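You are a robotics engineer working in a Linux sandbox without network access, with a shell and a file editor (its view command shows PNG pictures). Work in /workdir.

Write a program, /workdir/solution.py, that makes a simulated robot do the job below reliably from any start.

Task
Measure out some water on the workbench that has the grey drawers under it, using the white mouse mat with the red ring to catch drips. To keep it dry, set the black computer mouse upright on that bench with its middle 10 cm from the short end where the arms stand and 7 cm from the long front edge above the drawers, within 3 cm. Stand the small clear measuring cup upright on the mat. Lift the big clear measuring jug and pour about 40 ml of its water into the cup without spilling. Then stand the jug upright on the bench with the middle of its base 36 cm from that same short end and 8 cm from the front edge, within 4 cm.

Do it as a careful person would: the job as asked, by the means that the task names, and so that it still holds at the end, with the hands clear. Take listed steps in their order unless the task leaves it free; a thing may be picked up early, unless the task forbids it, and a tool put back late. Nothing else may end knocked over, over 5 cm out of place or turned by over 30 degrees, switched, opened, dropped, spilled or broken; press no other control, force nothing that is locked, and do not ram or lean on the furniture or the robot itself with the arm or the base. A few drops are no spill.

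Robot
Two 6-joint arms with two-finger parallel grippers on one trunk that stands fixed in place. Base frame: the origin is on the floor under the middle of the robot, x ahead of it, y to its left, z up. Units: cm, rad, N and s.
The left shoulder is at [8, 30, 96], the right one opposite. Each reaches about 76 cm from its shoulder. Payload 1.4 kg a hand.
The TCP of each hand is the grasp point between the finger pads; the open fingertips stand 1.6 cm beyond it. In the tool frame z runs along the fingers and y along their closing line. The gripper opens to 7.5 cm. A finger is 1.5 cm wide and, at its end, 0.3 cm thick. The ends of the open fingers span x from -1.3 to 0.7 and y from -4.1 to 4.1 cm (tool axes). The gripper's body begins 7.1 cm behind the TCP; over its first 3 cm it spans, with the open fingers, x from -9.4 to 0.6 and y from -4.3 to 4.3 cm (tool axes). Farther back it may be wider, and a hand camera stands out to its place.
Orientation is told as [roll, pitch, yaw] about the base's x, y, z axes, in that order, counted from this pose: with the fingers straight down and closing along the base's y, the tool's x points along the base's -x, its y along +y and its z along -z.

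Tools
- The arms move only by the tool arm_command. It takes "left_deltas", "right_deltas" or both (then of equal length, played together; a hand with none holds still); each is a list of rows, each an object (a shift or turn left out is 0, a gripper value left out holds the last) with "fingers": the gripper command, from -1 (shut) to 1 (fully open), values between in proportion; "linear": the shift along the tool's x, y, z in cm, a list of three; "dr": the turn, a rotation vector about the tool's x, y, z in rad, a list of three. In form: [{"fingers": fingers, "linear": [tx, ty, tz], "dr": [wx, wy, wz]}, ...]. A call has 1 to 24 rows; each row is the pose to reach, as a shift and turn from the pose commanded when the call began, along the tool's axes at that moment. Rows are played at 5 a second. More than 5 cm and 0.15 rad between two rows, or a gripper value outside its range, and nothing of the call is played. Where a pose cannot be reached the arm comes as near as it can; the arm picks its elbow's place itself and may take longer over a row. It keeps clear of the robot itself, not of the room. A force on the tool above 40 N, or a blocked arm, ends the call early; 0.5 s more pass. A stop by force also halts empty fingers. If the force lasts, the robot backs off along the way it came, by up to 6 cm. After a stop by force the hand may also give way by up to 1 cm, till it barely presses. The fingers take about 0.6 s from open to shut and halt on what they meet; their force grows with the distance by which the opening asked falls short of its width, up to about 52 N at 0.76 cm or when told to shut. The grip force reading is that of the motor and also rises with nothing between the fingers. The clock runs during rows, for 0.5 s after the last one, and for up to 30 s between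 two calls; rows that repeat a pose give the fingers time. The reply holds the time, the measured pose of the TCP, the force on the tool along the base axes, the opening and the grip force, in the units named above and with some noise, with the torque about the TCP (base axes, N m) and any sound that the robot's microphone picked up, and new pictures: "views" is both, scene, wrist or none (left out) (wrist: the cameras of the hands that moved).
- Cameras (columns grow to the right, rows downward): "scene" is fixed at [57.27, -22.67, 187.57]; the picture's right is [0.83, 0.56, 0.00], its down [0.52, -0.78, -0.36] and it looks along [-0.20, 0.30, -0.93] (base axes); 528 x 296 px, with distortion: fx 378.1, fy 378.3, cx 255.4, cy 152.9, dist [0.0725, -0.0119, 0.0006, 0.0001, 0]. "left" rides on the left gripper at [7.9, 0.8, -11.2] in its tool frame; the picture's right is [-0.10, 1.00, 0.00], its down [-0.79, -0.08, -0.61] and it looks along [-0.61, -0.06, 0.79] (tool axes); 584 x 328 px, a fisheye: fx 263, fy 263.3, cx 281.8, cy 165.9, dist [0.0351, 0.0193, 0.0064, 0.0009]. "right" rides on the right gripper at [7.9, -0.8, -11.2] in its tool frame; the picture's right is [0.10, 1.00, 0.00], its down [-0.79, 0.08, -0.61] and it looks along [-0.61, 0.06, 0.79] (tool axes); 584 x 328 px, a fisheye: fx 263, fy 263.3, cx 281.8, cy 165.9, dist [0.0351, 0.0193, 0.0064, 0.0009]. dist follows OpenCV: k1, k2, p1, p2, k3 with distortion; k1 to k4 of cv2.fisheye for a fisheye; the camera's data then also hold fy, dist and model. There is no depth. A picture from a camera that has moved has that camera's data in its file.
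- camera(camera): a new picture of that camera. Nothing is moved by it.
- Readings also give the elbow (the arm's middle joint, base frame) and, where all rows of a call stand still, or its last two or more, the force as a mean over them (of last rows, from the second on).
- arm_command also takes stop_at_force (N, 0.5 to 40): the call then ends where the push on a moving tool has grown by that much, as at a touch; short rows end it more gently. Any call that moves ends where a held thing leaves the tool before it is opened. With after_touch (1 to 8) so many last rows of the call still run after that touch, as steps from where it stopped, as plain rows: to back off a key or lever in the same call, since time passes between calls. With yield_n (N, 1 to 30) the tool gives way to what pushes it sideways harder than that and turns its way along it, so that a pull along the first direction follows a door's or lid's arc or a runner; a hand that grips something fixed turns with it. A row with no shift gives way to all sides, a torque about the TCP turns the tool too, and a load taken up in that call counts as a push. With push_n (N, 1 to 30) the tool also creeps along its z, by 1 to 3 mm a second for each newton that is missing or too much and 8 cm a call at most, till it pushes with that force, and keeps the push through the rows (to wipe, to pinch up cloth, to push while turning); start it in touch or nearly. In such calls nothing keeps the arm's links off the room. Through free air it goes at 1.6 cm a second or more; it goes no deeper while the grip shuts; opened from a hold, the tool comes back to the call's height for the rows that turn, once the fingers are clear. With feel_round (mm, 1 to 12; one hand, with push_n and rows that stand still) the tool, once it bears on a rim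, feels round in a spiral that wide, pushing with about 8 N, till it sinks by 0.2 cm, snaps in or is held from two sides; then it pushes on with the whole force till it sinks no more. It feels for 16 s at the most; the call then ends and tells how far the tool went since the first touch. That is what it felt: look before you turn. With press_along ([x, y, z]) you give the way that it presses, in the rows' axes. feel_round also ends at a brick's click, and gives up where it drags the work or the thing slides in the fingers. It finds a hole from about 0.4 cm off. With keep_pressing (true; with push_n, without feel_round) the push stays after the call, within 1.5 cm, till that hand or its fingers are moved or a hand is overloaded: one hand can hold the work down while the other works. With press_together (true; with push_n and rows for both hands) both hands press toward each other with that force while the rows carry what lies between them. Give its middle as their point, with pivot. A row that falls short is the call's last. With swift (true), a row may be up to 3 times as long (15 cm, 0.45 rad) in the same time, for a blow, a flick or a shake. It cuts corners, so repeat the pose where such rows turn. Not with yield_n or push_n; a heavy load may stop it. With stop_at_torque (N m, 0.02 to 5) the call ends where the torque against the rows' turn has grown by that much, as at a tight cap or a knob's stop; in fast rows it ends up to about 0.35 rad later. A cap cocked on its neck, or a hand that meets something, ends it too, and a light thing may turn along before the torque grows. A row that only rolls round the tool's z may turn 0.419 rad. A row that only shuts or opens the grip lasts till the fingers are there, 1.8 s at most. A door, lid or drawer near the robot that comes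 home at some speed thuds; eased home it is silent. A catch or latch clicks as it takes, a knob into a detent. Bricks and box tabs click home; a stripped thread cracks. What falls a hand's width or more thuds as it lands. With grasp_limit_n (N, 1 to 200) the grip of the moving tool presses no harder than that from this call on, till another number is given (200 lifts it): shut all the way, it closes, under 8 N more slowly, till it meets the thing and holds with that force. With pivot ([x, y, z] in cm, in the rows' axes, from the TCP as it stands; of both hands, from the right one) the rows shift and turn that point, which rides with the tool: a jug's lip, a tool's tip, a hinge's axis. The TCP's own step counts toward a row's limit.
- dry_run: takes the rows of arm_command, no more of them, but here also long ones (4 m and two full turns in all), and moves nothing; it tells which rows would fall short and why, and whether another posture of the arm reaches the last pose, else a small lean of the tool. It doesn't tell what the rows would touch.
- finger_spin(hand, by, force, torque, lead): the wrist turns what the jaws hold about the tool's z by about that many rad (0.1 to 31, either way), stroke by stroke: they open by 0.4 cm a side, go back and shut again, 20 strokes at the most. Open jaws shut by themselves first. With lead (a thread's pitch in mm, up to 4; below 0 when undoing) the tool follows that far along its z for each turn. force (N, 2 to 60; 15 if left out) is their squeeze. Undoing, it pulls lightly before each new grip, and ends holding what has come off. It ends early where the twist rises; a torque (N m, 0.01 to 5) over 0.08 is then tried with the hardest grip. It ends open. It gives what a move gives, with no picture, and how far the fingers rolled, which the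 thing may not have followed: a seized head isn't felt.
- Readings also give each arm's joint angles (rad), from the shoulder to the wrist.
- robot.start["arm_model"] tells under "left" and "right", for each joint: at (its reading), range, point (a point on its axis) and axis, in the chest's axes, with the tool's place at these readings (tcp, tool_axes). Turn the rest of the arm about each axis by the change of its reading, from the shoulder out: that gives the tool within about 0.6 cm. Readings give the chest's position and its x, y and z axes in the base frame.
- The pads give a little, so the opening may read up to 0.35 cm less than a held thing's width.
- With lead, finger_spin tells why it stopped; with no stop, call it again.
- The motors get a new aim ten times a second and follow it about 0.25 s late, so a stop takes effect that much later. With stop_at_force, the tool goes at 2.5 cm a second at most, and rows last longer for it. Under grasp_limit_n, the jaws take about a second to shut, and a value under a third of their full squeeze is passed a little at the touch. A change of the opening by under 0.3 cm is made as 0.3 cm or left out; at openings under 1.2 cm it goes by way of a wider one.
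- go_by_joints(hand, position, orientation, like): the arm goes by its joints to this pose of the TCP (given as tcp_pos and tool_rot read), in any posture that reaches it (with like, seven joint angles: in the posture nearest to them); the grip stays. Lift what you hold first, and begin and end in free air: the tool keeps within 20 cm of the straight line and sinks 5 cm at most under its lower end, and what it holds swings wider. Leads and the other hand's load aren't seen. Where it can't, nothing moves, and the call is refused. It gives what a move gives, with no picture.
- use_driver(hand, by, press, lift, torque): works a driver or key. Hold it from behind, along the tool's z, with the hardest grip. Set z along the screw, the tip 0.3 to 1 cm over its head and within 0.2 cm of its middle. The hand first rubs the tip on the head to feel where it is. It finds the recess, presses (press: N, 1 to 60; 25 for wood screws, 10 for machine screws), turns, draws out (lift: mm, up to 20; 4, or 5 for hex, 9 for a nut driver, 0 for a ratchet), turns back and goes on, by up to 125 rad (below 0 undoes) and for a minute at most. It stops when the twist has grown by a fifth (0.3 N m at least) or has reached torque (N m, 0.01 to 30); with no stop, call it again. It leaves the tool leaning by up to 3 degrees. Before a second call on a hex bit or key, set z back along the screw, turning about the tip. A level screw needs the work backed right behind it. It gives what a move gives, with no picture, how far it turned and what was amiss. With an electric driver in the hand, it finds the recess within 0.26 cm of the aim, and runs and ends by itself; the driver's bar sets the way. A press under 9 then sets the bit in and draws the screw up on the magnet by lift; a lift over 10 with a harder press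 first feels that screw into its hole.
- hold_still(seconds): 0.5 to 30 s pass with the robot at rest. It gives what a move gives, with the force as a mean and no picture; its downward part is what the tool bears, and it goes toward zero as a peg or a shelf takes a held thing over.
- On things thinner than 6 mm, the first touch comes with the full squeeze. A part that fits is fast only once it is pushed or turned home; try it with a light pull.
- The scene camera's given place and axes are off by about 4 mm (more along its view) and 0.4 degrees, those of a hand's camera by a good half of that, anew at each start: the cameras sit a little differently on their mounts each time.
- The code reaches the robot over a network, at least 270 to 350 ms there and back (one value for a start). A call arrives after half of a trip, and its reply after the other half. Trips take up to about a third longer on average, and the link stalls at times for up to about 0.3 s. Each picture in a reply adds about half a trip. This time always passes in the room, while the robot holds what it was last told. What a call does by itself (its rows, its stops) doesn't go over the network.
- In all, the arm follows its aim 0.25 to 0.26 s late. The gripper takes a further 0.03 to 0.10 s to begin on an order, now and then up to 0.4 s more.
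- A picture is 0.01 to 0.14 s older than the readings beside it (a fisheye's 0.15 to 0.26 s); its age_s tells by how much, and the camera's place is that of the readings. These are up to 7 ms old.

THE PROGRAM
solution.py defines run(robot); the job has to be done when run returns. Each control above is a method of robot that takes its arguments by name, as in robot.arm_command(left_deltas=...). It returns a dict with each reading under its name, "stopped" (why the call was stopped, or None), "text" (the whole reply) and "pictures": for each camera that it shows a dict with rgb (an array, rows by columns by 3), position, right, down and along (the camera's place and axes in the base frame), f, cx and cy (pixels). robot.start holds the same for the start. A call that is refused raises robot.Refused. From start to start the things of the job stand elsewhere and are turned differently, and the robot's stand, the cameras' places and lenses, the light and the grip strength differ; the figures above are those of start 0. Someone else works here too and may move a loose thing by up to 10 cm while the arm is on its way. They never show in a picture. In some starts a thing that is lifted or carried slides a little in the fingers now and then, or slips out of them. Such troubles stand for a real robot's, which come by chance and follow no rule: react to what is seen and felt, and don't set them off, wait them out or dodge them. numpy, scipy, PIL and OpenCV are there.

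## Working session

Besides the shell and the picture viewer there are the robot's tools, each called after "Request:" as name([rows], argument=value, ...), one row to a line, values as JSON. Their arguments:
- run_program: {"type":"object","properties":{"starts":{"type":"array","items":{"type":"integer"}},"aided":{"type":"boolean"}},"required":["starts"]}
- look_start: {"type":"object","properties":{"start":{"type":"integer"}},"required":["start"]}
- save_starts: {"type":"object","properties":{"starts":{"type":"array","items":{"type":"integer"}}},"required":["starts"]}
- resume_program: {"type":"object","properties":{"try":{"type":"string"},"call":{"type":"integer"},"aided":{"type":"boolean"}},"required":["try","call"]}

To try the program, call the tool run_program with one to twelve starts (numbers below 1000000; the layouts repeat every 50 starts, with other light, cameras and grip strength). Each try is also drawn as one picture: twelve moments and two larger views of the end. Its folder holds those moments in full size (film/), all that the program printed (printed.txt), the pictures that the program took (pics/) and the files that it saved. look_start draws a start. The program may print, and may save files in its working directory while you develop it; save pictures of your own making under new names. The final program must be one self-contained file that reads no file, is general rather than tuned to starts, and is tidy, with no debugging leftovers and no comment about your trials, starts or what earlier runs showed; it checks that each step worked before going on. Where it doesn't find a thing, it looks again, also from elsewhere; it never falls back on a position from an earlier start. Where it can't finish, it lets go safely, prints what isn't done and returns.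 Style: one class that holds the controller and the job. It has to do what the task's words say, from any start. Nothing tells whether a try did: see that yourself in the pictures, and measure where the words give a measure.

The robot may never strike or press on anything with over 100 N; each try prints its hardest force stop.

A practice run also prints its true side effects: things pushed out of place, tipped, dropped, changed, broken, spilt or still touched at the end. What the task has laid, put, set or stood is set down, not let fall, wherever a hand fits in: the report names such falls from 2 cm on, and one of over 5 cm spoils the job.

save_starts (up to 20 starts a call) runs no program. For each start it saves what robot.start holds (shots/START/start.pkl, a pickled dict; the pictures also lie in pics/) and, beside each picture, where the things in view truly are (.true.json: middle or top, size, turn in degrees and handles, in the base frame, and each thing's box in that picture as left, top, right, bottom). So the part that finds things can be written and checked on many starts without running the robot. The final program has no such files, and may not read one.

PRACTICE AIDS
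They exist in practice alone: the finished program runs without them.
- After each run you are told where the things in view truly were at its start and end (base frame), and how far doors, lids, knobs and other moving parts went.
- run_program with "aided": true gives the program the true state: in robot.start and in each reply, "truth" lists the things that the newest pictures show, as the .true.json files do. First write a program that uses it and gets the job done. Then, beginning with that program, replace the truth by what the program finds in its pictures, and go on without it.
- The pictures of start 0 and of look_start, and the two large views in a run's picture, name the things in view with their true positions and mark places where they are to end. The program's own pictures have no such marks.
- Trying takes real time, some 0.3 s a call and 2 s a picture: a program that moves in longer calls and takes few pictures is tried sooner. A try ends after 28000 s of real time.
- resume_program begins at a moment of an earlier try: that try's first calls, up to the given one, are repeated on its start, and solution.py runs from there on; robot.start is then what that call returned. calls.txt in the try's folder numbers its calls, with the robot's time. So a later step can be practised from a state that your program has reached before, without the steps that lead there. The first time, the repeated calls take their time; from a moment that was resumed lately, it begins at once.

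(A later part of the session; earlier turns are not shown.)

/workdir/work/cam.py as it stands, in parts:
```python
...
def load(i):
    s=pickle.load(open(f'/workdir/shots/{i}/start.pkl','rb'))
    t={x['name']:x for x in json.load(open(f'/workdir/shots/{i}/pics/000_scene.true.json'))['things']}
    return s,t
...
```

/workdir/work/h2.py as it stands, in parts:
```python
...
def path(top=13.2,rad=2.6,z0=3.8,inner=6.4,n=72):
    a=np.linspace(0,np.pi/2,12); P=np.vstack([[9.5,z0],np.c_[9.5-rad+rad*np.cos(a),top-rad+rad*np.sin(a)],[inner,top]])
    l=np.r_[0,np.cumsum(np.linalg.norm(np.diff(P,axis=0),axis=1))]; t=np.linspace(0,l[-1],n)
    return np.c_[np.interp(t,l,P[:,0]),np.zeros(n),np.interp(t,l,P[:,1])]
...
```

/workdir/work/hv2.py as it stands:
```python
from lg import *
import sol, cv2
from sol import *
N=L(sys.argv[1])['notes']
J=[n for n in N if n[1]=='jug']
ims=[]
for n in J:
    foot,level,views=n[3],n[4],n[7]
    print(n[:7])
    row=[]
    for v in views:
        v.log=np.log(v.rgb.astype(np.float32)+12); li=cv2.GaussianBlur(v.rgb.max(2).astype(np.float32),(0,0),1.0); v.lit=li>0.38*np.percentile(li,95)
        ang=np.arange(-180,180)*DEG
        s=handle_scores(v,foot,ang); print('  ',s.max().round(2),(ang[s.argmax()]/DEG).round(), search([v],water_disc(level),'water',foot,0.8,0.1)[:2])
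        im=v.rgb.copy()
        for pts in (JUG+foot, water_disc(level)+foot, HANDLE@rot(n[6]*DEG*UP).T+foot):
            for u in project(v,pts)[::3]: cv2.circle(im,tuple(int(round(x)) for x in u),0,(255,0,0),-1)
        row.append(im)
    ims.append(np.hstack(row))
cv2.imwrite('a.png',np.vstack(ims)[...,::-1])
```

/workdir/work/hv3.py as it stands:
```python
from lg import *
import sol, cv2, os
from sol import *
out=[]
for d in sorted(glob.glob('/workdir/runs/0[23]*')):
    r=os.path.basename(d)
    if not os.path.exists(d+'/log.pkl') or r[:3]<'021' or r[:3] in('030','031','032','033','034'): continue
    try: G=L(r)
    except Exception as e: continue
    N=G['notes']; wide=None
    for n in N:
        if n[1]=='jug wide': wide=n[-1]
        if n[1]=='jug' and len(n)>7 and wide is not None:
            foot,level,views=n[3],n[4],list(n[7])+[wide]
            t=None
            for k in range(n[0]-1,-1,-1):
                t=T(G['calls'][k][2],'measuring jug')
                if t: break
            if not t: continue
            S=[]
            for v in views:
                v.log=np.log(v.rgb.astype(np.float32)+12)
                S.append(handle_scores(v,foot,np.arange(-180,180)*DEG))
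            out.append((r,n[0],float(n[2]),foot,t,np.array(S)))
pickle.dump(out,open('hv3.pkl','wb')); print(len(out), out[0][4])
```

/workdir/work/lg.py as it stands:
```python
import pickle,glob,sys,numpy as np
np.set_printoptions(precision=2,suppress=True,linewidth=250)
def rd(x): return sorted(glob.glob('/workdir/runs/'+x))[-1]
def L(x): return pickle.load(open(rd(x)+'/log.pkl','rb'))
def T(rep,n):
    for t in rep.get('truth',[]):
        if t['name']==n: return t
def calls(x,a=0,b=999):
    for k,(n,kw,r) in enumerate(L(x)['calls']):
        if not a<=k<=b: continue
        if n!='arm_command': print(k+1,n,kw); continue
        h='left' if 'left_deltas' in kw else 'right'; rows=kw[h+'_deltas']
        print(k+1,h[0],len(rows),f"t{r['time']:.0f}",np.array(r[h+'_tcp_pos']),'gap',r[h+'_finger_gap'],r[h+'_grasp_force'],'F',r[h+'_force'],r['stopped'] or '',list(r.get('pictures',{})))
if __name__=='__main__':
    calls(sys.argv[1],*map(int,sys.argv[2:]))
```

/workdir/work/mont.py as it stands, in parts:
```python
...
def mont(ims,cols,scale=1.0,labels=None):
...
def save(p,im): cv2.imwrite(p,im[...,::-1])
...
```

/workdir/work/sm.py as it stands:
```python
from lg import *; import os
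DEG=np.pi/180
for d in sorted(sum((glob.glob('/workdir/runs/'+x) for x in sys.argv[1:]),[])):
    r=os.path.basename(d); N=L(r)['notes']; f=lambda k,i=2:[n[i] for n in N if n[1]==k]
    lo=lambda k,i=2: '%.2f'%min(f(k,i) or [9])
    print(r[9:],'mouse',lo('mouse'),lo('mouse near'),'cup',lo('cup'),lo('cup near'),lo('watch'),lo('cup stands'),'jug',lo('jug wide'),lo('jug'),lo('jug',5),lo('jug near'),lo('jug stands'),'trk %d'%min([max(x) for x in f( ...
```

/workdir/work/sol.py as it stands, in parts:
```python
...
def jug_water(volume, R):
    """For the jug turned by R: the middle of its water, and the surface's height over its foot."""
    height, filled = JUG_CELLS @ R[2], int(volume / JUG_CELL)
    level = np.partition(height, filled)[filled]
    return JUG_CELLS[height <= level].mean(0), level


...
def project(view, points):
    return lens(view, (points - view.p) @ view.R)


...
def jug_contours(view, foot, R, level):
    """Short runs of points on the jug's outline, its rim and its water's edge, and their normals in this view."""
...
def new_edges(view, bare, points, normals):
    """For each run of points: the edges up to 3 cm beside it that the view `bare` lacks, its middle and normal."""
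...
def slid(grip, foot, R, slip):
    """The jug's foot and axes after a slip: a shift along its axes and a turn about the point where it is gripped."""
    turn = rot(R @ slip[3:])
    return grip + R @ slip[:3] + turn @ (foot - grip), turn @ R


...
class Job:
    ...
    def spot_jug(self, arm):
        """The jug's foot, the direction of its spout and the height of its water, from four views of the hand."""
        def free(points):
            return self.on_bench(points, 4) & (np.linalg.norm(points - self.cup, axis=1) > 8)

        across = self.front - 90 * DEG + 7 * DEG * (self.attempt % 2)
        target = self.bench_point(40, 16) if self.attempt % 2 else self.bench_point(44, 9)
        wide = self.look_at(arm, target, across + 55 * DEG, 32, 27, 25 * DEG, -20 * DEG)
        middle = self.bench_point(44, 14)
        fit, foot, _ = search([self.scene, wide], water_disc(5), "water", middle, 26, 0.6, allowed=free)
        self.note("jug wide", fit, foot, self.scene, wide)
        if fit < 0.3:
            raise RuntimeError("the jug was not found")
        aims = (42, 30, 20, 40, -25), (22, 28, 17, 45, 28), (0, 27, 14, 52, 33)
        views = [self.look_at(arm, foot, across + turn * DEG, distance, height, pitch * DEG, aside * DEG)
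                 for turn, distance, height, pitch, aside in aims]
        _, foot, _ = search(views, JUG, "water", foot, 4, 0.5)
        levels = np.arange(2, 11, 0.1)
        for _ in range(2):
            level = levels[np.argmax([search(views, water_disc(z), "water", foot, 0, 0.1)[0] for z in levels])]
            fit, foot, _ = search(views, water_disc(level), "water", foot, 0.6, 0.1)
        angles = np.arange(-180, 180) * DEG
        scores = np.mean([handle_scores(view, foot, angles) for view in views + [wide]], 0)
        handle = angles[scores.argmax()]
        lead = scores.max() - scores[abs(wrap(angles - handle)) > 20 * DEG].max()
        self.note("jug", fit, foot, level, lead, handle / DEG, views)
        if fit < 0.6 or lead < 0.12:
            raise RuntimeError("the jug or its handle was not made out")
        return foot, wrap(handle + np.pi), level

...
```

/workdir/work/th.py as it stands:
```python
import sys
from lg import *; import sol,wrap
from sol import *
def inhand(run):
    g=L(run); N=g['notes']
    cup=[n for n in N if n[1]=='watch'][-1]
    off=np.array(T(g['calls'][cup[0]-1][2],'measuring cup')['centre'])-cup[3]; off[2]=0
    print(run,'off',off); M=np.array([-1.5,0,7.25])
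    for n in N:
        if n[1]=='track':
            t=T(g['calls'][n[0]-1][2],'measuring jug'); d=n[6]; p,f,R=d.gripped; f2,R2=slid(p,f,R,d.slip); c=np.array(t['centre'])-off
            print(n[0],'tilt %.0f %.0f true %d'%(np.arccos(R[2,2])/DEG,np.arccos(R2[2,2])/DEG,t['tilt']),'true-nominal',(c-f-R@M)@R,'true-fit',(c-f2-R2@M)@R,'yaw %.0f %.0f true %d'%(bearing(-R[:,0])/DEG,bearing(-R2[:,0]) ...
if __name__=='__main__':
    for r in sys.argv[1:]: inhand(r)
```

Request:
run_program(starts=[727,712,772,780,783], aided=true)

```text
start 727: the program ran to its end; ended at 251 s after 167 calls; force stops 0; side effects: none; picture: runs/038_start727/film.png
truly, at the start (base frame, cm): computer mouse middle [49.6, 4.9, 94.2], turned -117.0 degrees; workbench right end top [36.1, 4.9, 92.0], turned -135.0 degrees; measuring cup middle [46.2, -17.5, 94.5], turned 172.0 degrees; mouse pad middle [54.2, 1.8, 92.1], turned -115.0 degrees; measuring jug middle [56.2, 26.2, 99.2], turned 36.0 degrees; workbench middle [113.1, 50.6, 46.0], turned -135.0 degrees; workshop sign middle [63.8, -15.3, 104.4], turned -132.0 degrees; vice handle middle [-4.0, -50.6, 96.1], turned to 3960.0 degrees (shut 0.0, open 6300.0)
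truly, at the end (base frame, cm): computer mouse middle [33.7, 2.1, 93.9], turned -116.0 degrees; workbench right end top [36.1, 4.9, 92.0], turned -135.0 degrees; measuring cup middle [54.6, 1.5, 94.8], turned 171.0 degrees; mouse pad middle [54.3, 1.8, 92.1], turned -115.0 degrees; measuring jug middle [53.9, 22.8, 99.2], turned 44.0 degrees; workbench middle [113.1, 50.6, 46.0], turned -135.0 degrees; degreaser can middle [60.1, -26.5, 101.4], turned -75.0 degrees; workshop sign middle [63.8, -15.3, 104.4], turned -132.0 degrees; vice handle middle [-4.0, -50.6, 96.1], turned to 3960.0 degrees (shut 0.0, open 6300.0)
truly, parts that move: vice handle turns from 0 (shut) to 6300 (open) degrees: 3960 at the start, 3960 to 3960 on the way, 3960 at the end; top chest drawer slides from 0 (shut) to 380 (open) mm: 0 at the start, 0 to 0 on the way, 0 at the end; second chest drawer slides from 0 (shut) to 380 (open) mm: 0 at the start, 0 to 0 on the way, 0 at the end; rear brake lever turns from 0 (shut) to 13 (open) degrees: -0 at the start, -0 to -0 on the way, -0 at the end; gear shifter turns from 0 (shut) to 60 (open) degrees: 0 at the start, 0 to 0 on the way, 0 at the end; third chest drawer slides from 0 (shut) to 380 (open) mm: 0 at the start, 0 to 0 on the way, 0 at the end
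Done: about 41 ml are in the cup.

start 712: the program ran to its end; ended at 277 s after 189 calls; force stops 0; side effects: none; picture: runs/038_start712/film.png
truly, at the start (base frame, cm): computer mouse middle [49.6, 4.9, 94.2], turned -117.0 degrees; workbench right end top [36.1, 4.9, 92.0], turned -135.0 degrees; measuring cup middle [45.5, -16.3, 94.5], turned 5.0 degrees; mouse pad middle [54.2, 1.8, 92.1], turned -115.0 degrees; measuring jug middle [61.5, 31.0, 99.2], turned 43.0 degrees; workbench middle [113.1, 50.6, 46.0], turned -135.0 degrees; degreaser can middle [60.1, -26.5, 101.4], turned -75.0 degrees; top chest drawer middle [75.7, 22.4, 73.7], slid to 0.0 (shut 0.0, open 38.0); workshop sign middle [63.8, -15.3, 104.4], turned -132.0 degrees; vice handle middle [-4.0, -50.6, 96.1], turned to 3960.0 degrees (shut 0.0, open 6300.0); second chest drawer middle [75.7, 22.4, 67.6], slid to 0.0 (shut 0.0, open 38.0)
truly, at the end (base frame, cm): computer mouse middle [33.2, 2.0, 93.9], turned -117.0 degrees; workbench right end top [36.1, 4.9, 92.0], turned -135.0 degrees; measuring cup middle [53.8, 1.4, 94.8], turned 4.0 degrees; mouse pad middle [54.3, 1.8, 92.1], turned -115.0 degrees; measuring jug middle [54.5, 23.0, 99.2], turned 44.0 degrees; workbench middle [113.1, 50.6, 46.0], turned -135.0 degrees; degreaser can middle [60.1, -26.5, 101.4], turned -75.0 degrees; workshop sign middle [63.8, -15.3, 104.4], turned -132.0 degrees; vice handle middle [-4.0, -50.6, 96.1], turned to 3960.0 degrees (shut 0.0, open 6300.0); gear shifter middle [37.9, 70.4, 116.2], turned to 0.0 degrees (shut 0.0, open 60.0); rear brake lever middle [39.5, 71.0, 112.8], turned to -0.0 degrees (shut 0.0, open 13.0)
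truly, parts that move: top chest drawer slides from 0 (shut) to 380 (open) mm: 0 at the start, 0 to 0 on the way, 0 at the end; vice handle turns from 0 (shut) to 6300 (open) degrees: 3960 at the start, 3960 to 3960 on the way, 3960 at the end; second chest drawer slides from 0 (shut) to 380 (open) mm: 0 at the start, 0 to 0 on the way, 0 at the end; gear shifter turns from 0 (shut) to 60 (open) degrees: 0 at the start, 0 to 0 on the way, 0 at the end; rear brake lever turns from 0 (shut) to 13 (open) degrees: -0 at the start, -0 to -0 on the way, -0 at the end; third chest drawer slides from 0 (shut) to 380 (open) mm: 0 at the start, 0 to 0 on the way, 0 at the end
Done: about 42 ml are in the cup.

start 772: the program ran to its end; ended at 287 s after 185 calls; force stops 0; side effects: none; picture: runs/038_start772/film.png
truly, at the start (base frame, cm): computer mouse middle [49.6, -2.2, 94.2], turned -117.0 degrees; workbench right end top [36.1, -2.1, 92.0], turned -135.0 degrees; measuring cup middle [38.0, -18.5, 94.5], turned -81.0 degrees; mouse pad middle [54.2, -5.3, 92.1], turned -115.0 degrees; measuring jug middle [64.0, 26.0, 99.2], turned 37.0 degrees; workbench middle [113.1, 43.5, 46.0], turned -135.0 degrees; workshop sign middle [63.8, -22.3, 104.4], turned -132.0 degrees; top chest drawer middle [75.7, 15.3, 73.7], slid to 0.0 (shut 0.0, open 38.0); second chest drawer middle [75.7, 15.4, 67.6], slid to 0.0 (shut 0.0, open 38.0)
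truly, at the end (base frame, cm): computer mouse middle [33.2, -4.8, 93.9], turned -119.0 degrees; workbench right end top [36.1, -2.1, 92.0], turned -135.0 degrees; measuring cup middle [54.3, -5.9, 94.8], turned -82.0 degrees; mouse pad middle [54.2, -5.3, 92.1], turned -115.0 degrees; measuring jug middle [54.0, 15.4, 99.2], turned 45.0 degrees; workbench middle [113.1, 43.5, 46.0], turned -135.0 degrees; degreaser can middle [60.1, -33.5, 101.4], turned -75.0 degrees; workshop sign middle [63.8, -22.3, 104.4], turned -132.0 degrees; frame polish can middle [71.9, -20.2, 101.4], turned -75.0 degrees
truly, parts that move: top chest drawer slides from 0 (shut) to 380 (open) mm: 0 at the start, 0 to 0 on the way, 0 at the end; second chest drawer slides from 0 (shut) to 380 (open) mm: 0 at the start, 0 to 0 on the way, 0 at the end; rear brake lever turns from 0 (shut) to 13 (open) degrees: -0 at the start, -0 to -0 on the way, -0 at the end; gear shifter turns from 0 (shut) to 60 (open) degrees: 0 at the start, 0 to 0 on the way, 0 at the end; third chest drawer slides from 0 (shut) to 380 (open) mm: 0 at the start, 0 to 0 on the way, 0 at the end; laptop lid turns from 0 (shut) to 130 (open) degrees: 111.2 at the start, 111.2 to 111.2 on the way, 111.2 at the end
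Done: about 40 ml are in the cup.

start 780: the program ran to its end; ended at 269 s after 177 calls; force stops 0; side effects: none; picture: runs/038_start780/film.png
truly, at the start (base frame, cm): computer mouse middle [49.6, 4.9, 94.2], turned -117.0 degrees; workbench right end top [36.1, 4.9, 92.0], turned -135.0 degrees; measuring cup middle [37.5, -8.3, 94.5], turned 51.0 degrees; mouse pad middle [54.2, 1.8, 92.1], turned -115.0 degrees; measuring jug middle [61.9, 30.6, 99.2], turned 39.0 degrees; workbench middle [113.1, 50.6, 46.0], turned -135.0 degrees; degreaser can middle [60.1, -26.5, 101.4], turned -75.0 degrees; workshop sign middle [63.8, -15.3, 104.4], turned -132.0 degrees; top chest drawer middle [75.7, 22.4, 73.7], slid to 0.0 (shut 0.0, open 38.0); vice handle middle [-4.0, -50.6, 96.1], turned to 3960.0 degrees (shut 0.0, open 6300.0); second chest drawer middle [75.7, 22.4, 67.6], slid to 0.0 (shut 0.0, open 38.0)
truly, at the end (base frame, cm): computer mouse middle [32.8, 2.3, 93.9], turned -117.0 degrees; workbench right end top [36.1, 4.9, 92.0], turned -135.0 degrees; measuring cup middle [54.1, 1.6, 94.8], turned 52.0 degrees; mouse pad middle [54.3, 1.8, 92.1], turned -115.0 degrees; measuring jug middle [54.2, 22.4, 99.2], turned 46.0 degrees; workbench middle [113.1, 50.6, 46.0], turned -135.0 degrees; degreaser can middle [60.1, -26.5, 101.4], turned -75.0 degrees; workshop sign middle [63.8, -15.3, 104.4], turned -132.0 degrees; vice handle middle [-4.0, -50.6, 96.1], turned to 3960.0 degrees (shut 0.0, open 6300.0); gear shifter middle [37.9, 70.4, 116.2], turned to 0.0 degrees (shut 0.0, open 60.0); rear brake lever middle [39.5, 71.0, 112.8], turned to -0.0 degrees (shut 0.0, open 13.0)
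truly, parts that move: top chest drawer slides from 0 (shut) to 380 (open) mm: 0 at the start, 0 to 0 on the way, 0 at the end; vice handle turns from 0 (shut) to 6300 (open) degrees: 3960 at the start, 3960 to 3960 on the way, 3960 at the end; second chest drawer slides from 0 (shut) to 380 (open) mm: 0 at the start, 0 to 0 on the way, 0 at the end; gear shifter turns from 0 (shut) to 60 (open) degrees: 0 at the start, 0 to 0 on the way, 0 at the end; rear brake lever turns from 0 (shut) to 13 (open) degrees: -0 at the start, -0 to -0 on the way, -0 at the end; third chest drawer slides from 0 (shut) to 380 (open) mm: 0 at the start, 0 to 0 on the way, 0 at the end
Done: about 38 ml are in the cup.

start 783: the program ran to its end; ended at 275 s after 187 calls; force stops 0; side effects: none; picture: runs/038_start783/film.png
truly, at the start (base frame, cm): computer mouse middle [49.6, 4.9, 94.2], turned -117.0 degrees; workbench right end top [36.1, 4.9, 92.0], turned -135.0 degrees; measuring cup middle [39.4, -10.4, 94.5], turned 169.0 degrees; mouse pad middle [54.2, 1.8, 92.1], turned -115.0 degrees; measuring jug middle [56.2, 25.1, 99.2], turned -135.0 degrees; workbench middle [113.1, 50.6, 46.0], turned -135.0 degrees; workshop sign middle [63.8, -15.3, 104.4], turned -132.0 degrees
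truly, at the end (base frame, cm): computer mouse middle [33.9, 1.9, 93.9], turned -121.0 degrees; workbench right end top [36.1, 4.9, 92.0], turned -135.0 degrees; measuring cup middle [54.1, 1.6, 94.8], turned 169.0 degrees; mouse pad middle [54.3, 1.8, 92.1], turned -115.0 degrees; measuring jug middle [52.2, 20.4, 99.2], turned -150.0 degrees; workbench middle [113.1, 50.6, 46.0], turned -135.0 degrees; degreaser can middle [60.1, -26.5, 101.4], turned -75.0 degrees; workshop sign middle [63.8, -15.3, 104.4], turned -132.0 degrees; frame polish can middle [71.9, -13.2, 101.4], turned -75.0 degrees
truly, parts that move: top chest drawer slides from 0 (shut) to 380 (open) mm: 0 at the start, 0 to 0 on the way, 0 at the end; second chest drawer slides from 0 (shut) to 380 (open) mm: 0 at the start, 0 to 0 on the way, 0 at the end; rear brake lever turns from 0 (shut) to 13 (open) degrees: -0 at the start, -0 to -0 on the way, -0 at the end; gear shifter turns from 0 (shut) to 60 (open) degrees: 0 at the start, 0 to 0 on the way, 0 at the end
Done: about 38 ml are in the cup.
```

```bash
cd /workdir/work; python sm.py '038_*'; ls ../runs/037_start727; ls ../runs/037_start727/pics | grep png | tr '\n' ' ' | cut -c1-1500; echo; sed -n 72,125p ../runs/037_start727/calls.txt | awk '{printf "%s:%s:%s ", $1,$2,substr($4,1,3)}'; cat ../runs/037_start727/pics/$(ls ../runs/037_start727/pics | grep json | sed -n 20p) | head -c 700; cat mont.py
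```

```text
712 mouse 0.35 0.47 cup 0.48 0.47 0.52 0.46 jug 0.57 0.98 0.28 0.78 0.86 trk 57 agree 41 miss 0.0 [42.] []
727 mouse 0.36 0.48 cup 0.46 0.48 0.55 0.51 jug 0.51 0.98 0.28 0.47 0.65 trk 70 agree 112 miss 0.7 [41.] []
772 mouse 0.40 0.38 cup 0.42 0.46 0.51 0.49 jug 0.65 0.86 0.12 0.75 0.73 trk 55 agree 115 miss 0.0 [40.] []
780 mouse 0.33 0.45 cup 0.36 0.51 0.42 0.42 jug 0.70 0.93 0.23 0.78 0.78 trk 57 agree 95 miss 0.0 [38.] []
783 mouse 0.34 0.48 cup 0.35 0.43 0.48 0.42 jug 0.54 0.97 0.41 0.51 0.66 trk 27 agree 84 miss 0.0 [31. 33. 38.] []
calls.txt
film
film.png
pics
printed.txt
solution.py
000_left.png 000_right.png 000_scene.png 006_scene.png 008_left.png 011_left.png 012_left.png 039_scene.png 042_scene.png 044_right.png 047_right.png 049_right.png 069_right.png 072_scene.png 073_right.png 074_right.png 076_left.png 079_left.png 081_left.png 082_left.png 085_left.png 088_scene.png 090_scene.png 097_right.png 098_scene.png 101_right.png 102_scene.png 120_scene.png 121_right.png 122_right.png 124_left.png 125_left.png 128_left.png 130_left.png 132_left.png 135_scene.png 138_scene.png 145_right.png 146_scene.png 149_right.png 150_scene.png 154_right.png 155_scene.png 170_scene.png 171_right.png 172_right.png 174_left.png 175_left.png 177_left.png 179_left.png 182_left.png 184_scene.png 187_scene.png 193_right.png 194_scene.png 198_right.png 199_scene.png 201_right.png 202_scene.png 204_right.png 205_scene.png 207_right.png 209_right.png 211_right.png 213_right.png 215_right.png 217_right.png 219_right.png 221_right.png 223_right.png 225_right.png 228_right.png 230_right.png 232_right.png 234_right.png 236_right.png 238_right.png 240_right.png 242_right.png 244_right.png 246_right.png 248_right.png 251_right.png 253_right.png 255_right.png 257_right.png 259_right.png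 261_right.png 265_right.png 266_scene.png 281_scene.png 282_right.png 285_scene.png 288_scene.png 

72:126.3:arm 73:126.7:cam 74:128.4:arm 75:129.9:arm 76:132.3:arm 77:134.9:arm 78:140.3:arm 79:140.6:cam 80:141.1:cam 81:143.1:arm 82:144.3:arm 83:144.7:cam 84:145.2:cam 85:146.7:arm 86:148.4:arm 87:149.6:arm 88:151.8:arm 89:152.9:arm 90:153.9:arm 91:154.9:arm 92:156.0:arm 93:158.8:arm 94:161.1:arm 95:163.5:arm 96:164.9:arm 97:168.6:arm 98:169.6:go_ 99:169.9:cam 100:170.4:cam 101:170.9:cam 102:174.9:arm 103:176.2:arm 104:177.7:arm 105:180.4:arm 106:181.6:arm 107:184.5:arm 108:185.7:arm 109:187.9:arm 110:189.1:arm 111:194.8:arm 112:195.2:cam 113:197.3:arm 114:198.5:arm 115:198.8:cam 116:200.6:arm 117:201.8:arm 118:204.2:arm 119:206.8:arm 120:212.3:arm 121:212.6:cam 122:213.1:cam 123:218.1:arm 124:222.2:arm 125:222.7:cam {"position": [28.9, 36.57, 109.01], "right": [-0.0012, 0.9972, 0.0754], "down": [0.0889, -0.075, 0.9933], "along": [0.996, 0.008, -0.0885], "f": 263.0, "cx": 281.8, "cy": 165.9, "fy": 263.3, "dist": [0.0351, 0.0193, 0.0064, 0.0009], "model": "fisheye", "age_s": 0.201}import pickle,sys,numpy as np,cv2
def mont(ims,cols,scale=1.0,labels=None):
    ims=[cv2.resize(i,None,fx=scale,fy=scale,interpolation=cv2.INTER_CUBIC if scale>1 else cv2.INTER_AREA) for i in ims]
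    h=max(i.shape[0] for i in ims); w=max(i.shape[1] for i in ims)
    rows=(len(ims)+cols-1)//cols
    out=np.zeros((rows*h,cols*w,3),np.uint8)
    for k,i in enumerate(ims):
        i=np.ascontiguousarray(i)
        if labels: cv2.putText(i,str(labels[k]),(3,16),0,0.55,(255,255,0),2)
        out[k//cols*h:k//cols*h+i.shape[0],k%cols*w:k%cols*w+i.shape[1]]=i
    return out
def save(p,im): cv2.imwrite(p,im[...,::-1])
if __name__=='__main__':
    for b in range(5):
        ids=range(b*12,b*12+12)
        save(f'work/m{b}.png',mont([pickle.load(open(f'shots/{i}/start.pkl','rb'))['pictures']['scene']['rgb'] for i in ids],3,1,list(ids)))
```

```bash
cd /workdir/work; python - <<'E'
from mont import *
from PIL import Image
d='/workdir/runs/037_start727/pics/'
names=['097_right','101_right','145_right','149_right','154_right','193_right','198_right','204_right']
ims=[np.array(Image.open(d+n+'.png').convert('RGB'))[::-1,::-1][:, :400] for n in names]
sc=[cv2.resize(np.array(Image.open(d+n+'.png').convert('RGB'))[60:224,250:450],None,fx=2,fy=2,interpolation=cv2.INTER_CUBIC) for n in ['098_scene','102_scene','146_scene','150_scene','155_scene','194_scene','199_scene','205_scene']]
save('a.png',mont(ims+sc,4,1,names+names))
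E
```

```text
(no output)
```

View /workdir/work/a.png

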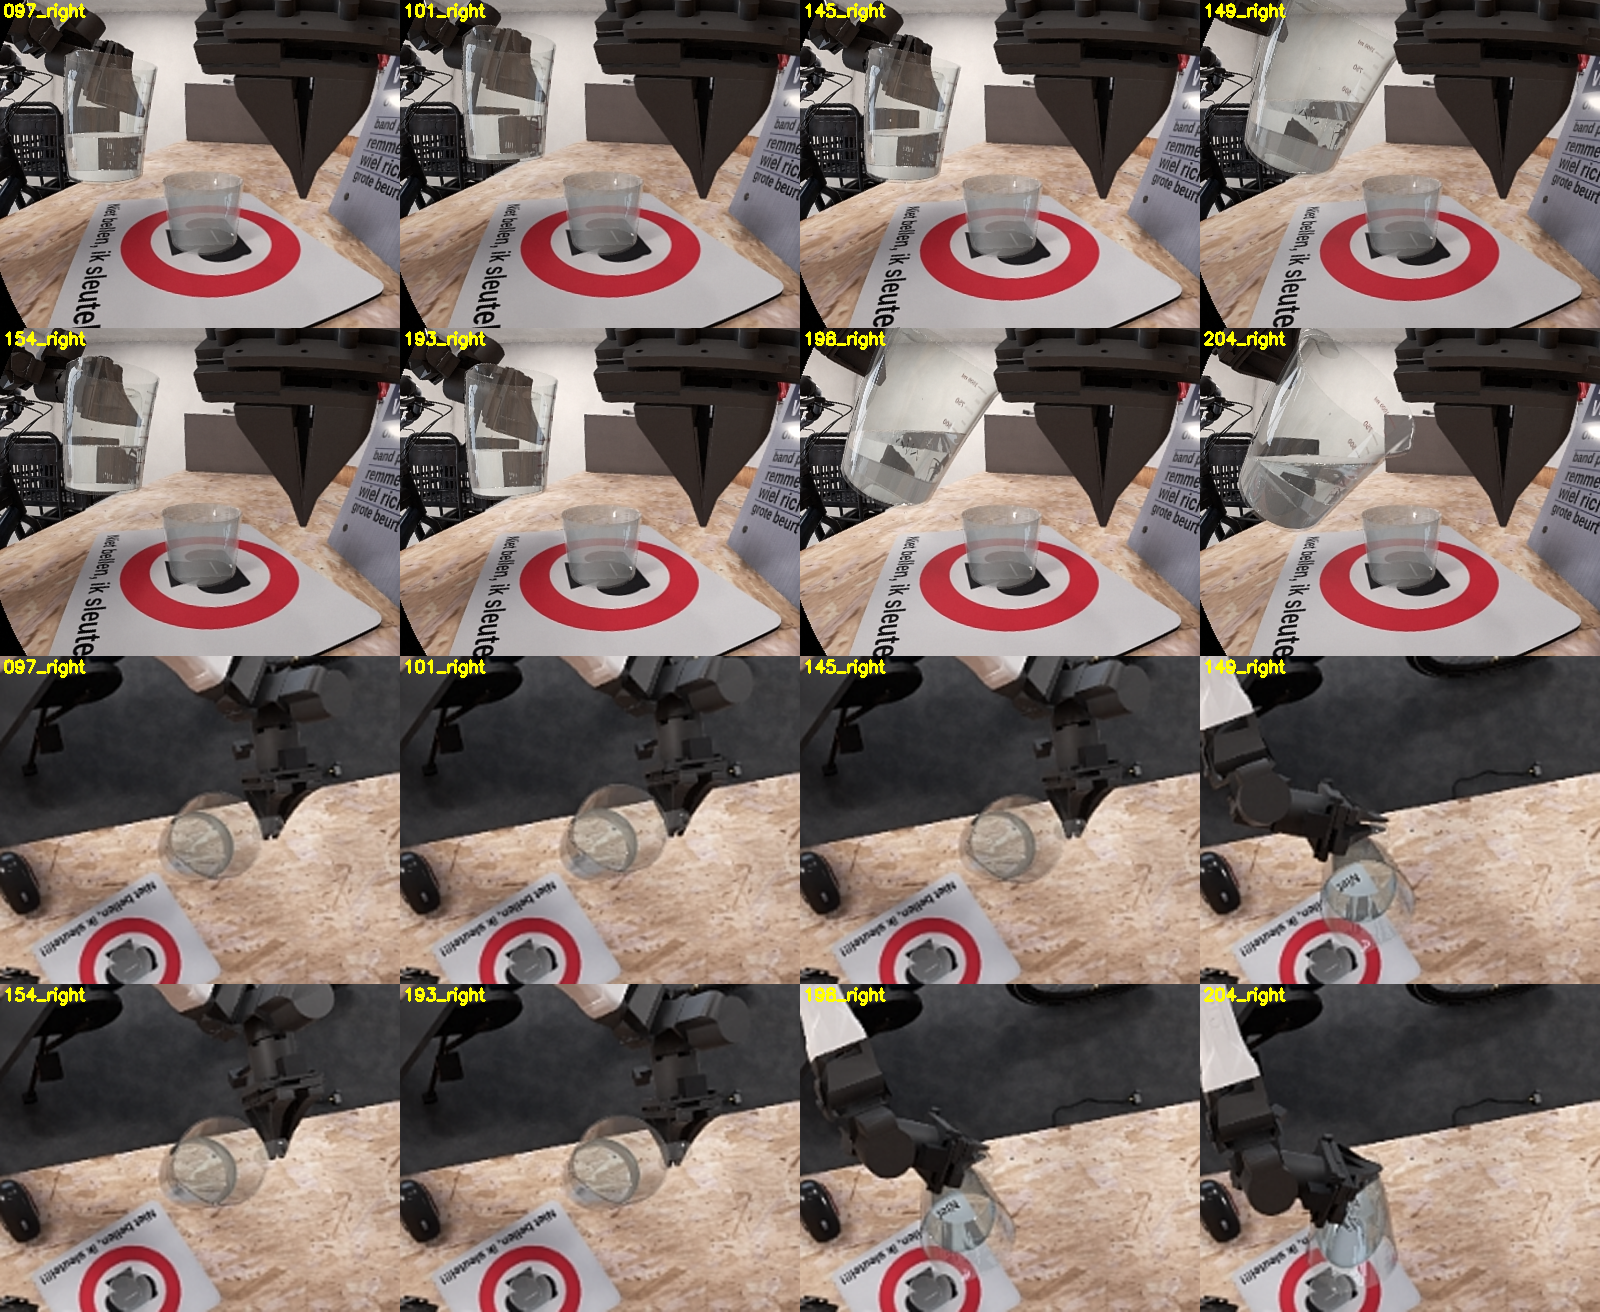

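```bash
cd /workdir/work; python hv3.py >/dev/null; cat > hv4.py <<'E'
import pickle,numpy as np
np.set_printoptions(precision=2,suppress=True,linewidth=250)
D=pickle.load(open('hv3.pkl','rb')); A=np.arange(-180,180)
def wr(a): return (a+180)%360-180
crit={'mean':lambda S:S.mean(0),'sq':lambda S:(S**2).mean(0),'rms':lambda S:np.sqrt((S**2).mean(0)),'best2':lambda S:np.sort(S,0)[2:].mean(0),'max':lambda S:S.max(0),'3views':lambda S:S[:3].mean(0),'3sq':lambda S:(S[:3]**2).mean(0)}
for k,f in crit.items():
    T=[];F=[];E=[];Tr=[];Fr=[]
    for r,c,fit,foot,t,S in D:
        s=f(S); a=A[s.argmax()]; o=s[abs(wr(A-a))>20].max(); T.append(s.max()-o); Tr.append(s.max()/o); E.append(wr(a-t['yaw']))
        s=np.where(abs(wr(A-t['yaw']))>20,s,-1); a=A[s.argmax()]; o=s[abs(wr(A-a))>20].max(); F.append(s.max()-o); Fr.append(s.max()/o)
    print(k,'err',np.abs(E).max(),np.std(E).round(2),'lead',np.sort(T)[:4],np.sort(F)[-4:],'ratio',np.sort(Tr)[:4],np.sort(Fr)[-4:])
for r,c,fit,foot,t,S in D:
    s=S.mean(0); a=A[s.argmax()]; m=abs(wr(A-a))>20; k=np.where(m,s,-1).argmax()
    if s.max()-s[k]<0.21: print(r,c,round(fit,2),t['yaw'],a,s.max().round(2),S[:,s.argmax()],'| other',A[k],s[k].round(2),S[:,k])
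E
python hv4.py; python hv2.py 038_start772
```

```text
mean err 6.0 1.57 lead [0.12 0.17 0.18 0.19] [0.07 0.08 0.08 0.08] ratio [1.85 2.7  2.79 2.93] [1.94 1.96 2.   2.42]
sq err 6.0 1.76 lead [0.11 0.11 0.11 0.12] [0.03 0.03 0.05 0.06] ratio [2.44 4.46 4.81 5.47] [2.79 3.   3.49 4.75]
rms err 6.0 1.76 lead [0.15 0.21 0.21 0.23] [0.09 0.1  0.12 0.14] ratio [1.56 2.11 2.19 2.34] [1.67 1.73 1.87 2.18]
best2 err 5.0 1.73 lead [0.2  0.31 0.32 0.33] [0.14 0.15 0.15 0.18] ratio [1.7  2.38 2.48 2.54] [1.88 1.96 2.14 2.28]
max err 11.0 3.34 lead [0.28 0.29 0.33 0.34] [0.17 0.2  0.24 0.3 ] ratio [1.54 1.59 1.78 1.9 ] [1.76 1.79 1.87 2.27]
3views err 6.0 1.85 lead [0.13 0.2  0.22 0.23] [0.11 0.11 0.12 0.12] ratio [1.7  2.38 2.45 2.54] [2.05 2.07 2.28 2.42]
3sq err 6.0 1.84 lead [0.13 0.14 0.15 0.16] [0.04 0.04 0.07 0.08] ratio [2.44 4.24 4.81 5.43] [3.02 3.28 3.49 4.75]
029_start522 115 0.89 37.0 37 0.25 [0.09 0.15 0.77 0.  ] | other 153 0.06 [0.16 0.   0.07 0.  ]
029_start527 85 0.99 36.0 37 0.28 [0.   0.13 0.89 0.11] | other -14 0.1 [0.11 0.31 0.   0.  ]
036_start508 121 0.98 -162.0 -163 0.26 [0.69 0.34 0.   0.  ] | other -35 0.09 [0.   0.   0.35 0.  ]
036_start658 68 0.88 -135.0 -132 0.28 [0.55 0.35 0.   0.21] | other -41 0.09 [0.04 0.   0.31 0.  ]
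038_start772 73 0.86 37.0 37 0.26 [0.03 0.1  0.82 0.1 ] | other 75 0.14 [0.11 0.   0.45 0.  ]
(73, 'jug', np.float32(0.86262465), array([62.71, 25.53, 92.  ]), np.float64(4.400000000000002), np.float32(0.12039249), np.float64(37.0))
   0.23 -1.0 (np.float32(0.71357757), array([62.71, 25.53, 92.  ]))
   0.22 163.0 (np.float32(0.9088098), array([62.81, 25.63, 92.  ]))
   0.84 35.0 (np.float32(0.9800292), array([62.51, 25.53, 92.  ]))
```

View /workdir/work/a.png

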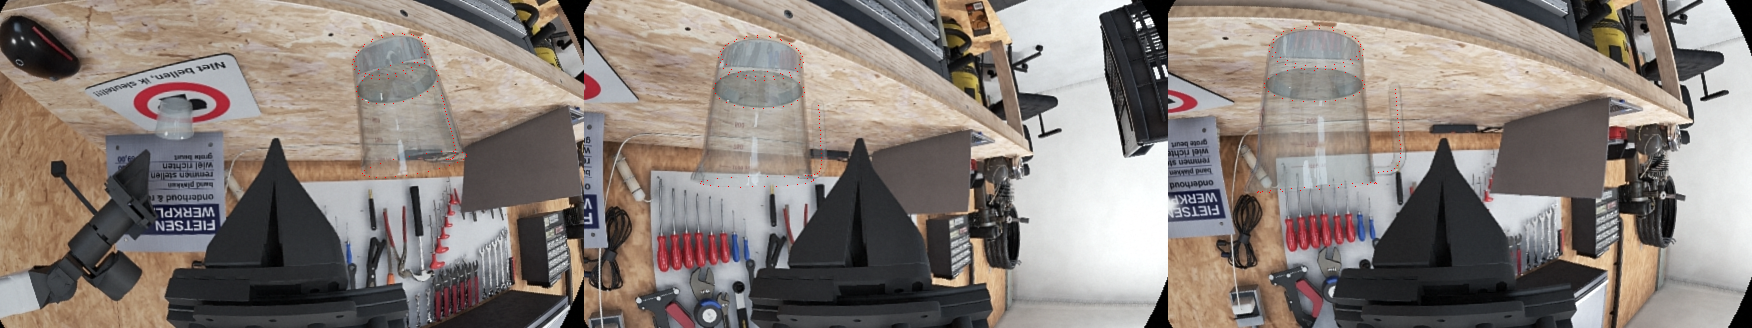

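```bash
cd /workdir/work; sed -i 's/if fit < 0.6 or lead < 0.12:/if fit < 0.6 or lead < 0.08:/' sol.py; grep -E "jug |track|brim|calm" ../runs/038_start783/notes.txt | cut -c1-150; grep gauge ../runs/038_start783/notes.txt | awk '{printf "%s %s@%s | ", $2,$5,$6}'; echo; python th.py 038_start783; for s in 727 712 772; do grep gauge ../runs/038_start$s/notes.txt | awk '{printf "%s@%s | ", $5,$6}'; echo; done
```

```text
63 t105 jug wide 0.54 [56.46 24.52 92.  ]  
69 t117 jug 0.97 [56.66 25.02 92.  ] 4.70 0.41 -136.00   
71 t123 jug near 0.51 [ 0.   -0.15  0.  ]
76 t129 jug near 0.53 [ 0.   -0.15  0.  ]
80 t136 jug taken 0.96 [50.17 18.34 99.04] 
85 t146 track 0.00 [109.  39.  90. 111. 111. 100.  27.] [ 0.07 -0.06 -0.11] [-0.5   1.72  1.26]     
85 t146 brim 55.75 10.00 -15.00 -10.00
90 t158 track 33.75 [38. 20. 28. 35. 39. 46. 22.] [-0.07 -0.21 -0.48] [2.27 0.73 0.76]     
93 t162 track 44.75 [33. 17. 22. 32. 34. 36. 18.] [-0.03  0.57 -0.89] [5.29 0.85 1.4 ]     
96 t165 track 50.75 [26. 11. 22. 26. 27. 23. 15.] [ 0.03  0.24 -0.92] [ 2.54  0.75 -0.35]     
132 t197 calm 30.93
143 t209 calm 33.41
160 t226 calm 37.60
164 t237 track 0.00 [106.  44.  58. 101. 106.  99.  37.] [-0.09 -0.09 -0.19] [-0.12  1.23  1.2 ]     
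169 t246 jug put [44.87 15.54 98.94]  [ 0.06  0.48  0.25  0.25  0.05 -0.27]
180 t264 jug stands 0.66 [ 0.35 -0.4   0.  ]
t170 0.00@54.60 | t172 0.00@54.95 | t173 0.00@55.30 | t175 0.00@55.65 | t176 0.00@56.00 | t178 0.00@56.35 | t179 0.00@56.70 | t181 0.00@57.05 | t182 0.00@57.40 | t184 0.00@57.75 | t185 0.00@58.10 | t187 0.00@58.45 | t189 1.45@58.80 | t190 3.65@59.15 | t192 21.23@59.37 | t193 26.84@59.37 | t197 30.93@54.37 | t201 31.75@58.59 | t202 33.41@58.81 | t204 35.08@59.03 | t205 36.75@59.25 | t209 33.41@54.25 | t213 34.24@58.47 | t214 33.41@58.69 | t216 34.24@58.91 | t217 33.41@59.13 | t219 34.24@59.35 | t220 34.24@59.57 | t222 37.60@59.79 | t226 37.60@54.79 | 
038_start783 off [0.4 0.8 0. ]
85 tilt 0 2 true 2 true-nominal [ 0.33  0.19 -0.16] true-fit [0.27 0.08 0.2 ] yaw -150 -149 true -148
90 tilt 32 33 true 34 true-nominal [-0.19 -0.25 -0.48] true-fit [-0.11 -0.14  0.09] yaw -172 -171 true -170
93 tilt 44 45 true 46 true-nominal [-0.04 -0.14 -0.43] true-fit [-0.01 -0.89  0.54] yaw -171 -169 true -169
96 tilt 50 51 true 52 true-nominal [ 0.01 -0.24 -0.51] true-fit [-0.02 -0.42  0.49] yaw -172 -173 true -170
164 tilt 3 3 true 3 true-nominal [ 0.15  0.01 -0.08] true-fit [ 0.24 -0.06  0.28] yaw -151 -149 true -149
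0.00@51.35 | 0.00@51.70 | 0.00@52.05 | 0.00@52.40 | 0.00@52.75 | 0.00@53.10 | 0.00@53.45 | 0.00@53.80 | 0.00@54.15 | 0.00@54.50 | 0.00@54.85 | 2.18@55.20 | 17.29@55.55 | 14.19@55.55 | 19.65@55.55 | 19.65@55.77 | 23.62@55.99 | 30.10@56.21 | 35.91@56.21 | 41.00@51.21 | 
0.00@53.10 | 0.00@53.45 | 0.00@53.80 | 0.00@54.15 | 0.00@54.50 | 0.00@54.85 | 0.00@55.20 | 0.00@55.55 | 0.00@55.90 | 0.00@56.25 | 0.00@56.60 | 0.00@56.95 | 0.00@57.30 | 0.00@57.65 | 0.00@58.00 | 0.00@58.35 | 7.36@58.70 | 13.42@58.92 | 19.65@58.92 | 22.82@58.92 | 23.62@59.14 | 25.22@59.36 | 26.03@59.58 | 27.65@59.80 | 29.28@60.02 | 33.41@60.24 | 37.60@60.24 | 41.85@55.24 | 
0.00@55.60 | 0.00@55.95 | 0.00@56.30 | 0.00@56.65 | 0.00@57.00 | 0.00@57.35 | 0.00@57.70 | 0.00@58.05 | 0.00@58.40 | 0.00@58.75 | 0.00@59.10 | 0.00@59.45 | 0.00@59.80 | 0.00@60.15 | 0.00@60.50 | 0.00@60.85 | 5.13@61.20 | 11.13@61.42 | 24.42@61.64 | 26.84@61.64 | 28.47@61.64 | 30.10@61.86 | 32.58@62.08 | 35.08@62.30 | 35.91@62.30 | 41.85@62.52 | 40.14@57.52 | 
```

```bash
cd /workdir/work; python - <<'E'
from lg import *; import os
rows=[]
for d in sorted(glob.glob('/workdir/runs/0[23]*')):
    r=os.path.basename(d)
    if not os.path.exists(d+'/log.pkl') or r[:3]<'024' or r[:3] in('030','031','032','033','034'): continue
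    N=L(r)['notes']; t=[(round(n[2]),int(max(n[3]))) for n in N if n[1]=='track']
    j=[n for n in N if n[1]=='jug']
    if t: rows.append((min(x[1] for x in t),r,int(j[0][6]),t))
for x in sorted(rows)[:16]: print(x)
print(len(rows))
E
```

```text
(25, '026_start325', -134, [(0, 107), (35, 32), (46, 29), (52, 25), (0, 104)])
(27, '038_start783', -136, [(0, 111), (34, 46), (45, 36), (51, 27), (0, 106)])
(28, '029_start508', -136, [(0, 94), (32, 40), (43, 41), (49, 28), (0, 88), (0, 96), (0, 96)])
(31, '036_start508', -137, [(0, 109), (32, 32), (0, 85), (0, 110), (32, 41), (43, 44), (49, 31), (0, 89)])
(32, '036_start509', -134, [(0, 99), (34, 33), (45, 32), (50, 38), (0, 98)])
(33, '026_start321', -121, [(0, 80), (32, 33), (0, 72), (0, 70), (0, 83), (0, 86), (31, 42), (42, 38), (48, 40), (0, 47)])
(33, '029_start509', -137, [(0, 101), (34, 33), (0, 95), (0, 86), (0, 85), (34, 34), (45, 38), (51, 38), (0, 77)])
(34, '027_start325', -135, [(0, 92), (35, 44), (46, 43), (52, 34), (0, 89)])
(35, '035_start509', -134, [(0, 88), (34, 35), (45, 40), (50, 46), (0, 86)])
(38, '035_start508', -136, [(0, 105), (0, 101), (31, 48), (42, 38), (48, 42), (0, 80)])
(39, '026_start319', -139, [(0, 93), (34, 44), (45, 42), (50, 39), (0, 87)])
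(41, '027_start321', -135, [(0, 87), (32, 50), (43, 50), (49, 41), (0, 83)])
(41, '027_start340', -133, [(0, 73), (0, 88), (0, 79), (32, 46), (43, 45), (49, 41), (0, 79)])
(42, '026_start326', -134, [(0, 83), (35, 50), (46, 50), (52, 42), (0, 77)])
(42, '027_start335', -127, [(0, 97), (34, 44), (45, 46), (51, 42), (0, 99)])
(42, '029_start507', -134, [(0, 100), (31, 62), (42, 45), (48, 42), (0, 92)])
50
```

```bash
cd /workdir/work; cat > tv5.py <<'E'
from lg import *; from sol import *; from mont import *
ims=[];lab=[]
for r in sys.argv[1:]:
    N=L(r)['notes']; n=max([n for n in N if n[1]=='track'],key=lambda n:n[2]); d=n[6]; views,bare=n[7],n[8]
    at,axes=slid(*d.gripped,d.slip); level=jug_water(d.volume,axes)[1]
    for v,b in zip(views,bare):
        for x in (v,b): x.log=np.log(x.rgb.astype(np.float32)+12)
        pts,nr=jug_contours(v,at,axes,level); e,_,_=new_edges(v,b,pts,nr)
        s=maximum_filter1d(e,3,axis=1)[:,60]
        uv=project(v,pts.mean(1)); c=uv.mean(0).astype(int); k=2.0 if v.fisheye else 4.0; h=int(210/k)
        for src in (v,b):
            im=cv2.copyMakeBorder(src.rgb,200,200,200,200,0)[c[1]+200-h:c[1]+200+h,c[0]+200-h:c[0]+200+h]
            im=cv2.resize(im,None,fx=k,fy=k,interpolation=cv2.INTER_CUBIC)
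            if src is v:
                for u,x in zip(uv,s): cv2.circle(im,tuple(((u-c+h+0.5)*k).astype(int)),2,(0,255,0) if x>0.4 else (255,0,0),-1)
            ims.append(im[::-1,::-1] if v.fisheye else im); lab.append(r[9:]+' %.0f'%s.sum())
save('a.png',mont(ims,4,1,lab))
E
python tv5.py 038_start783 026_start325 036_start619
```

```text
(no output)
```

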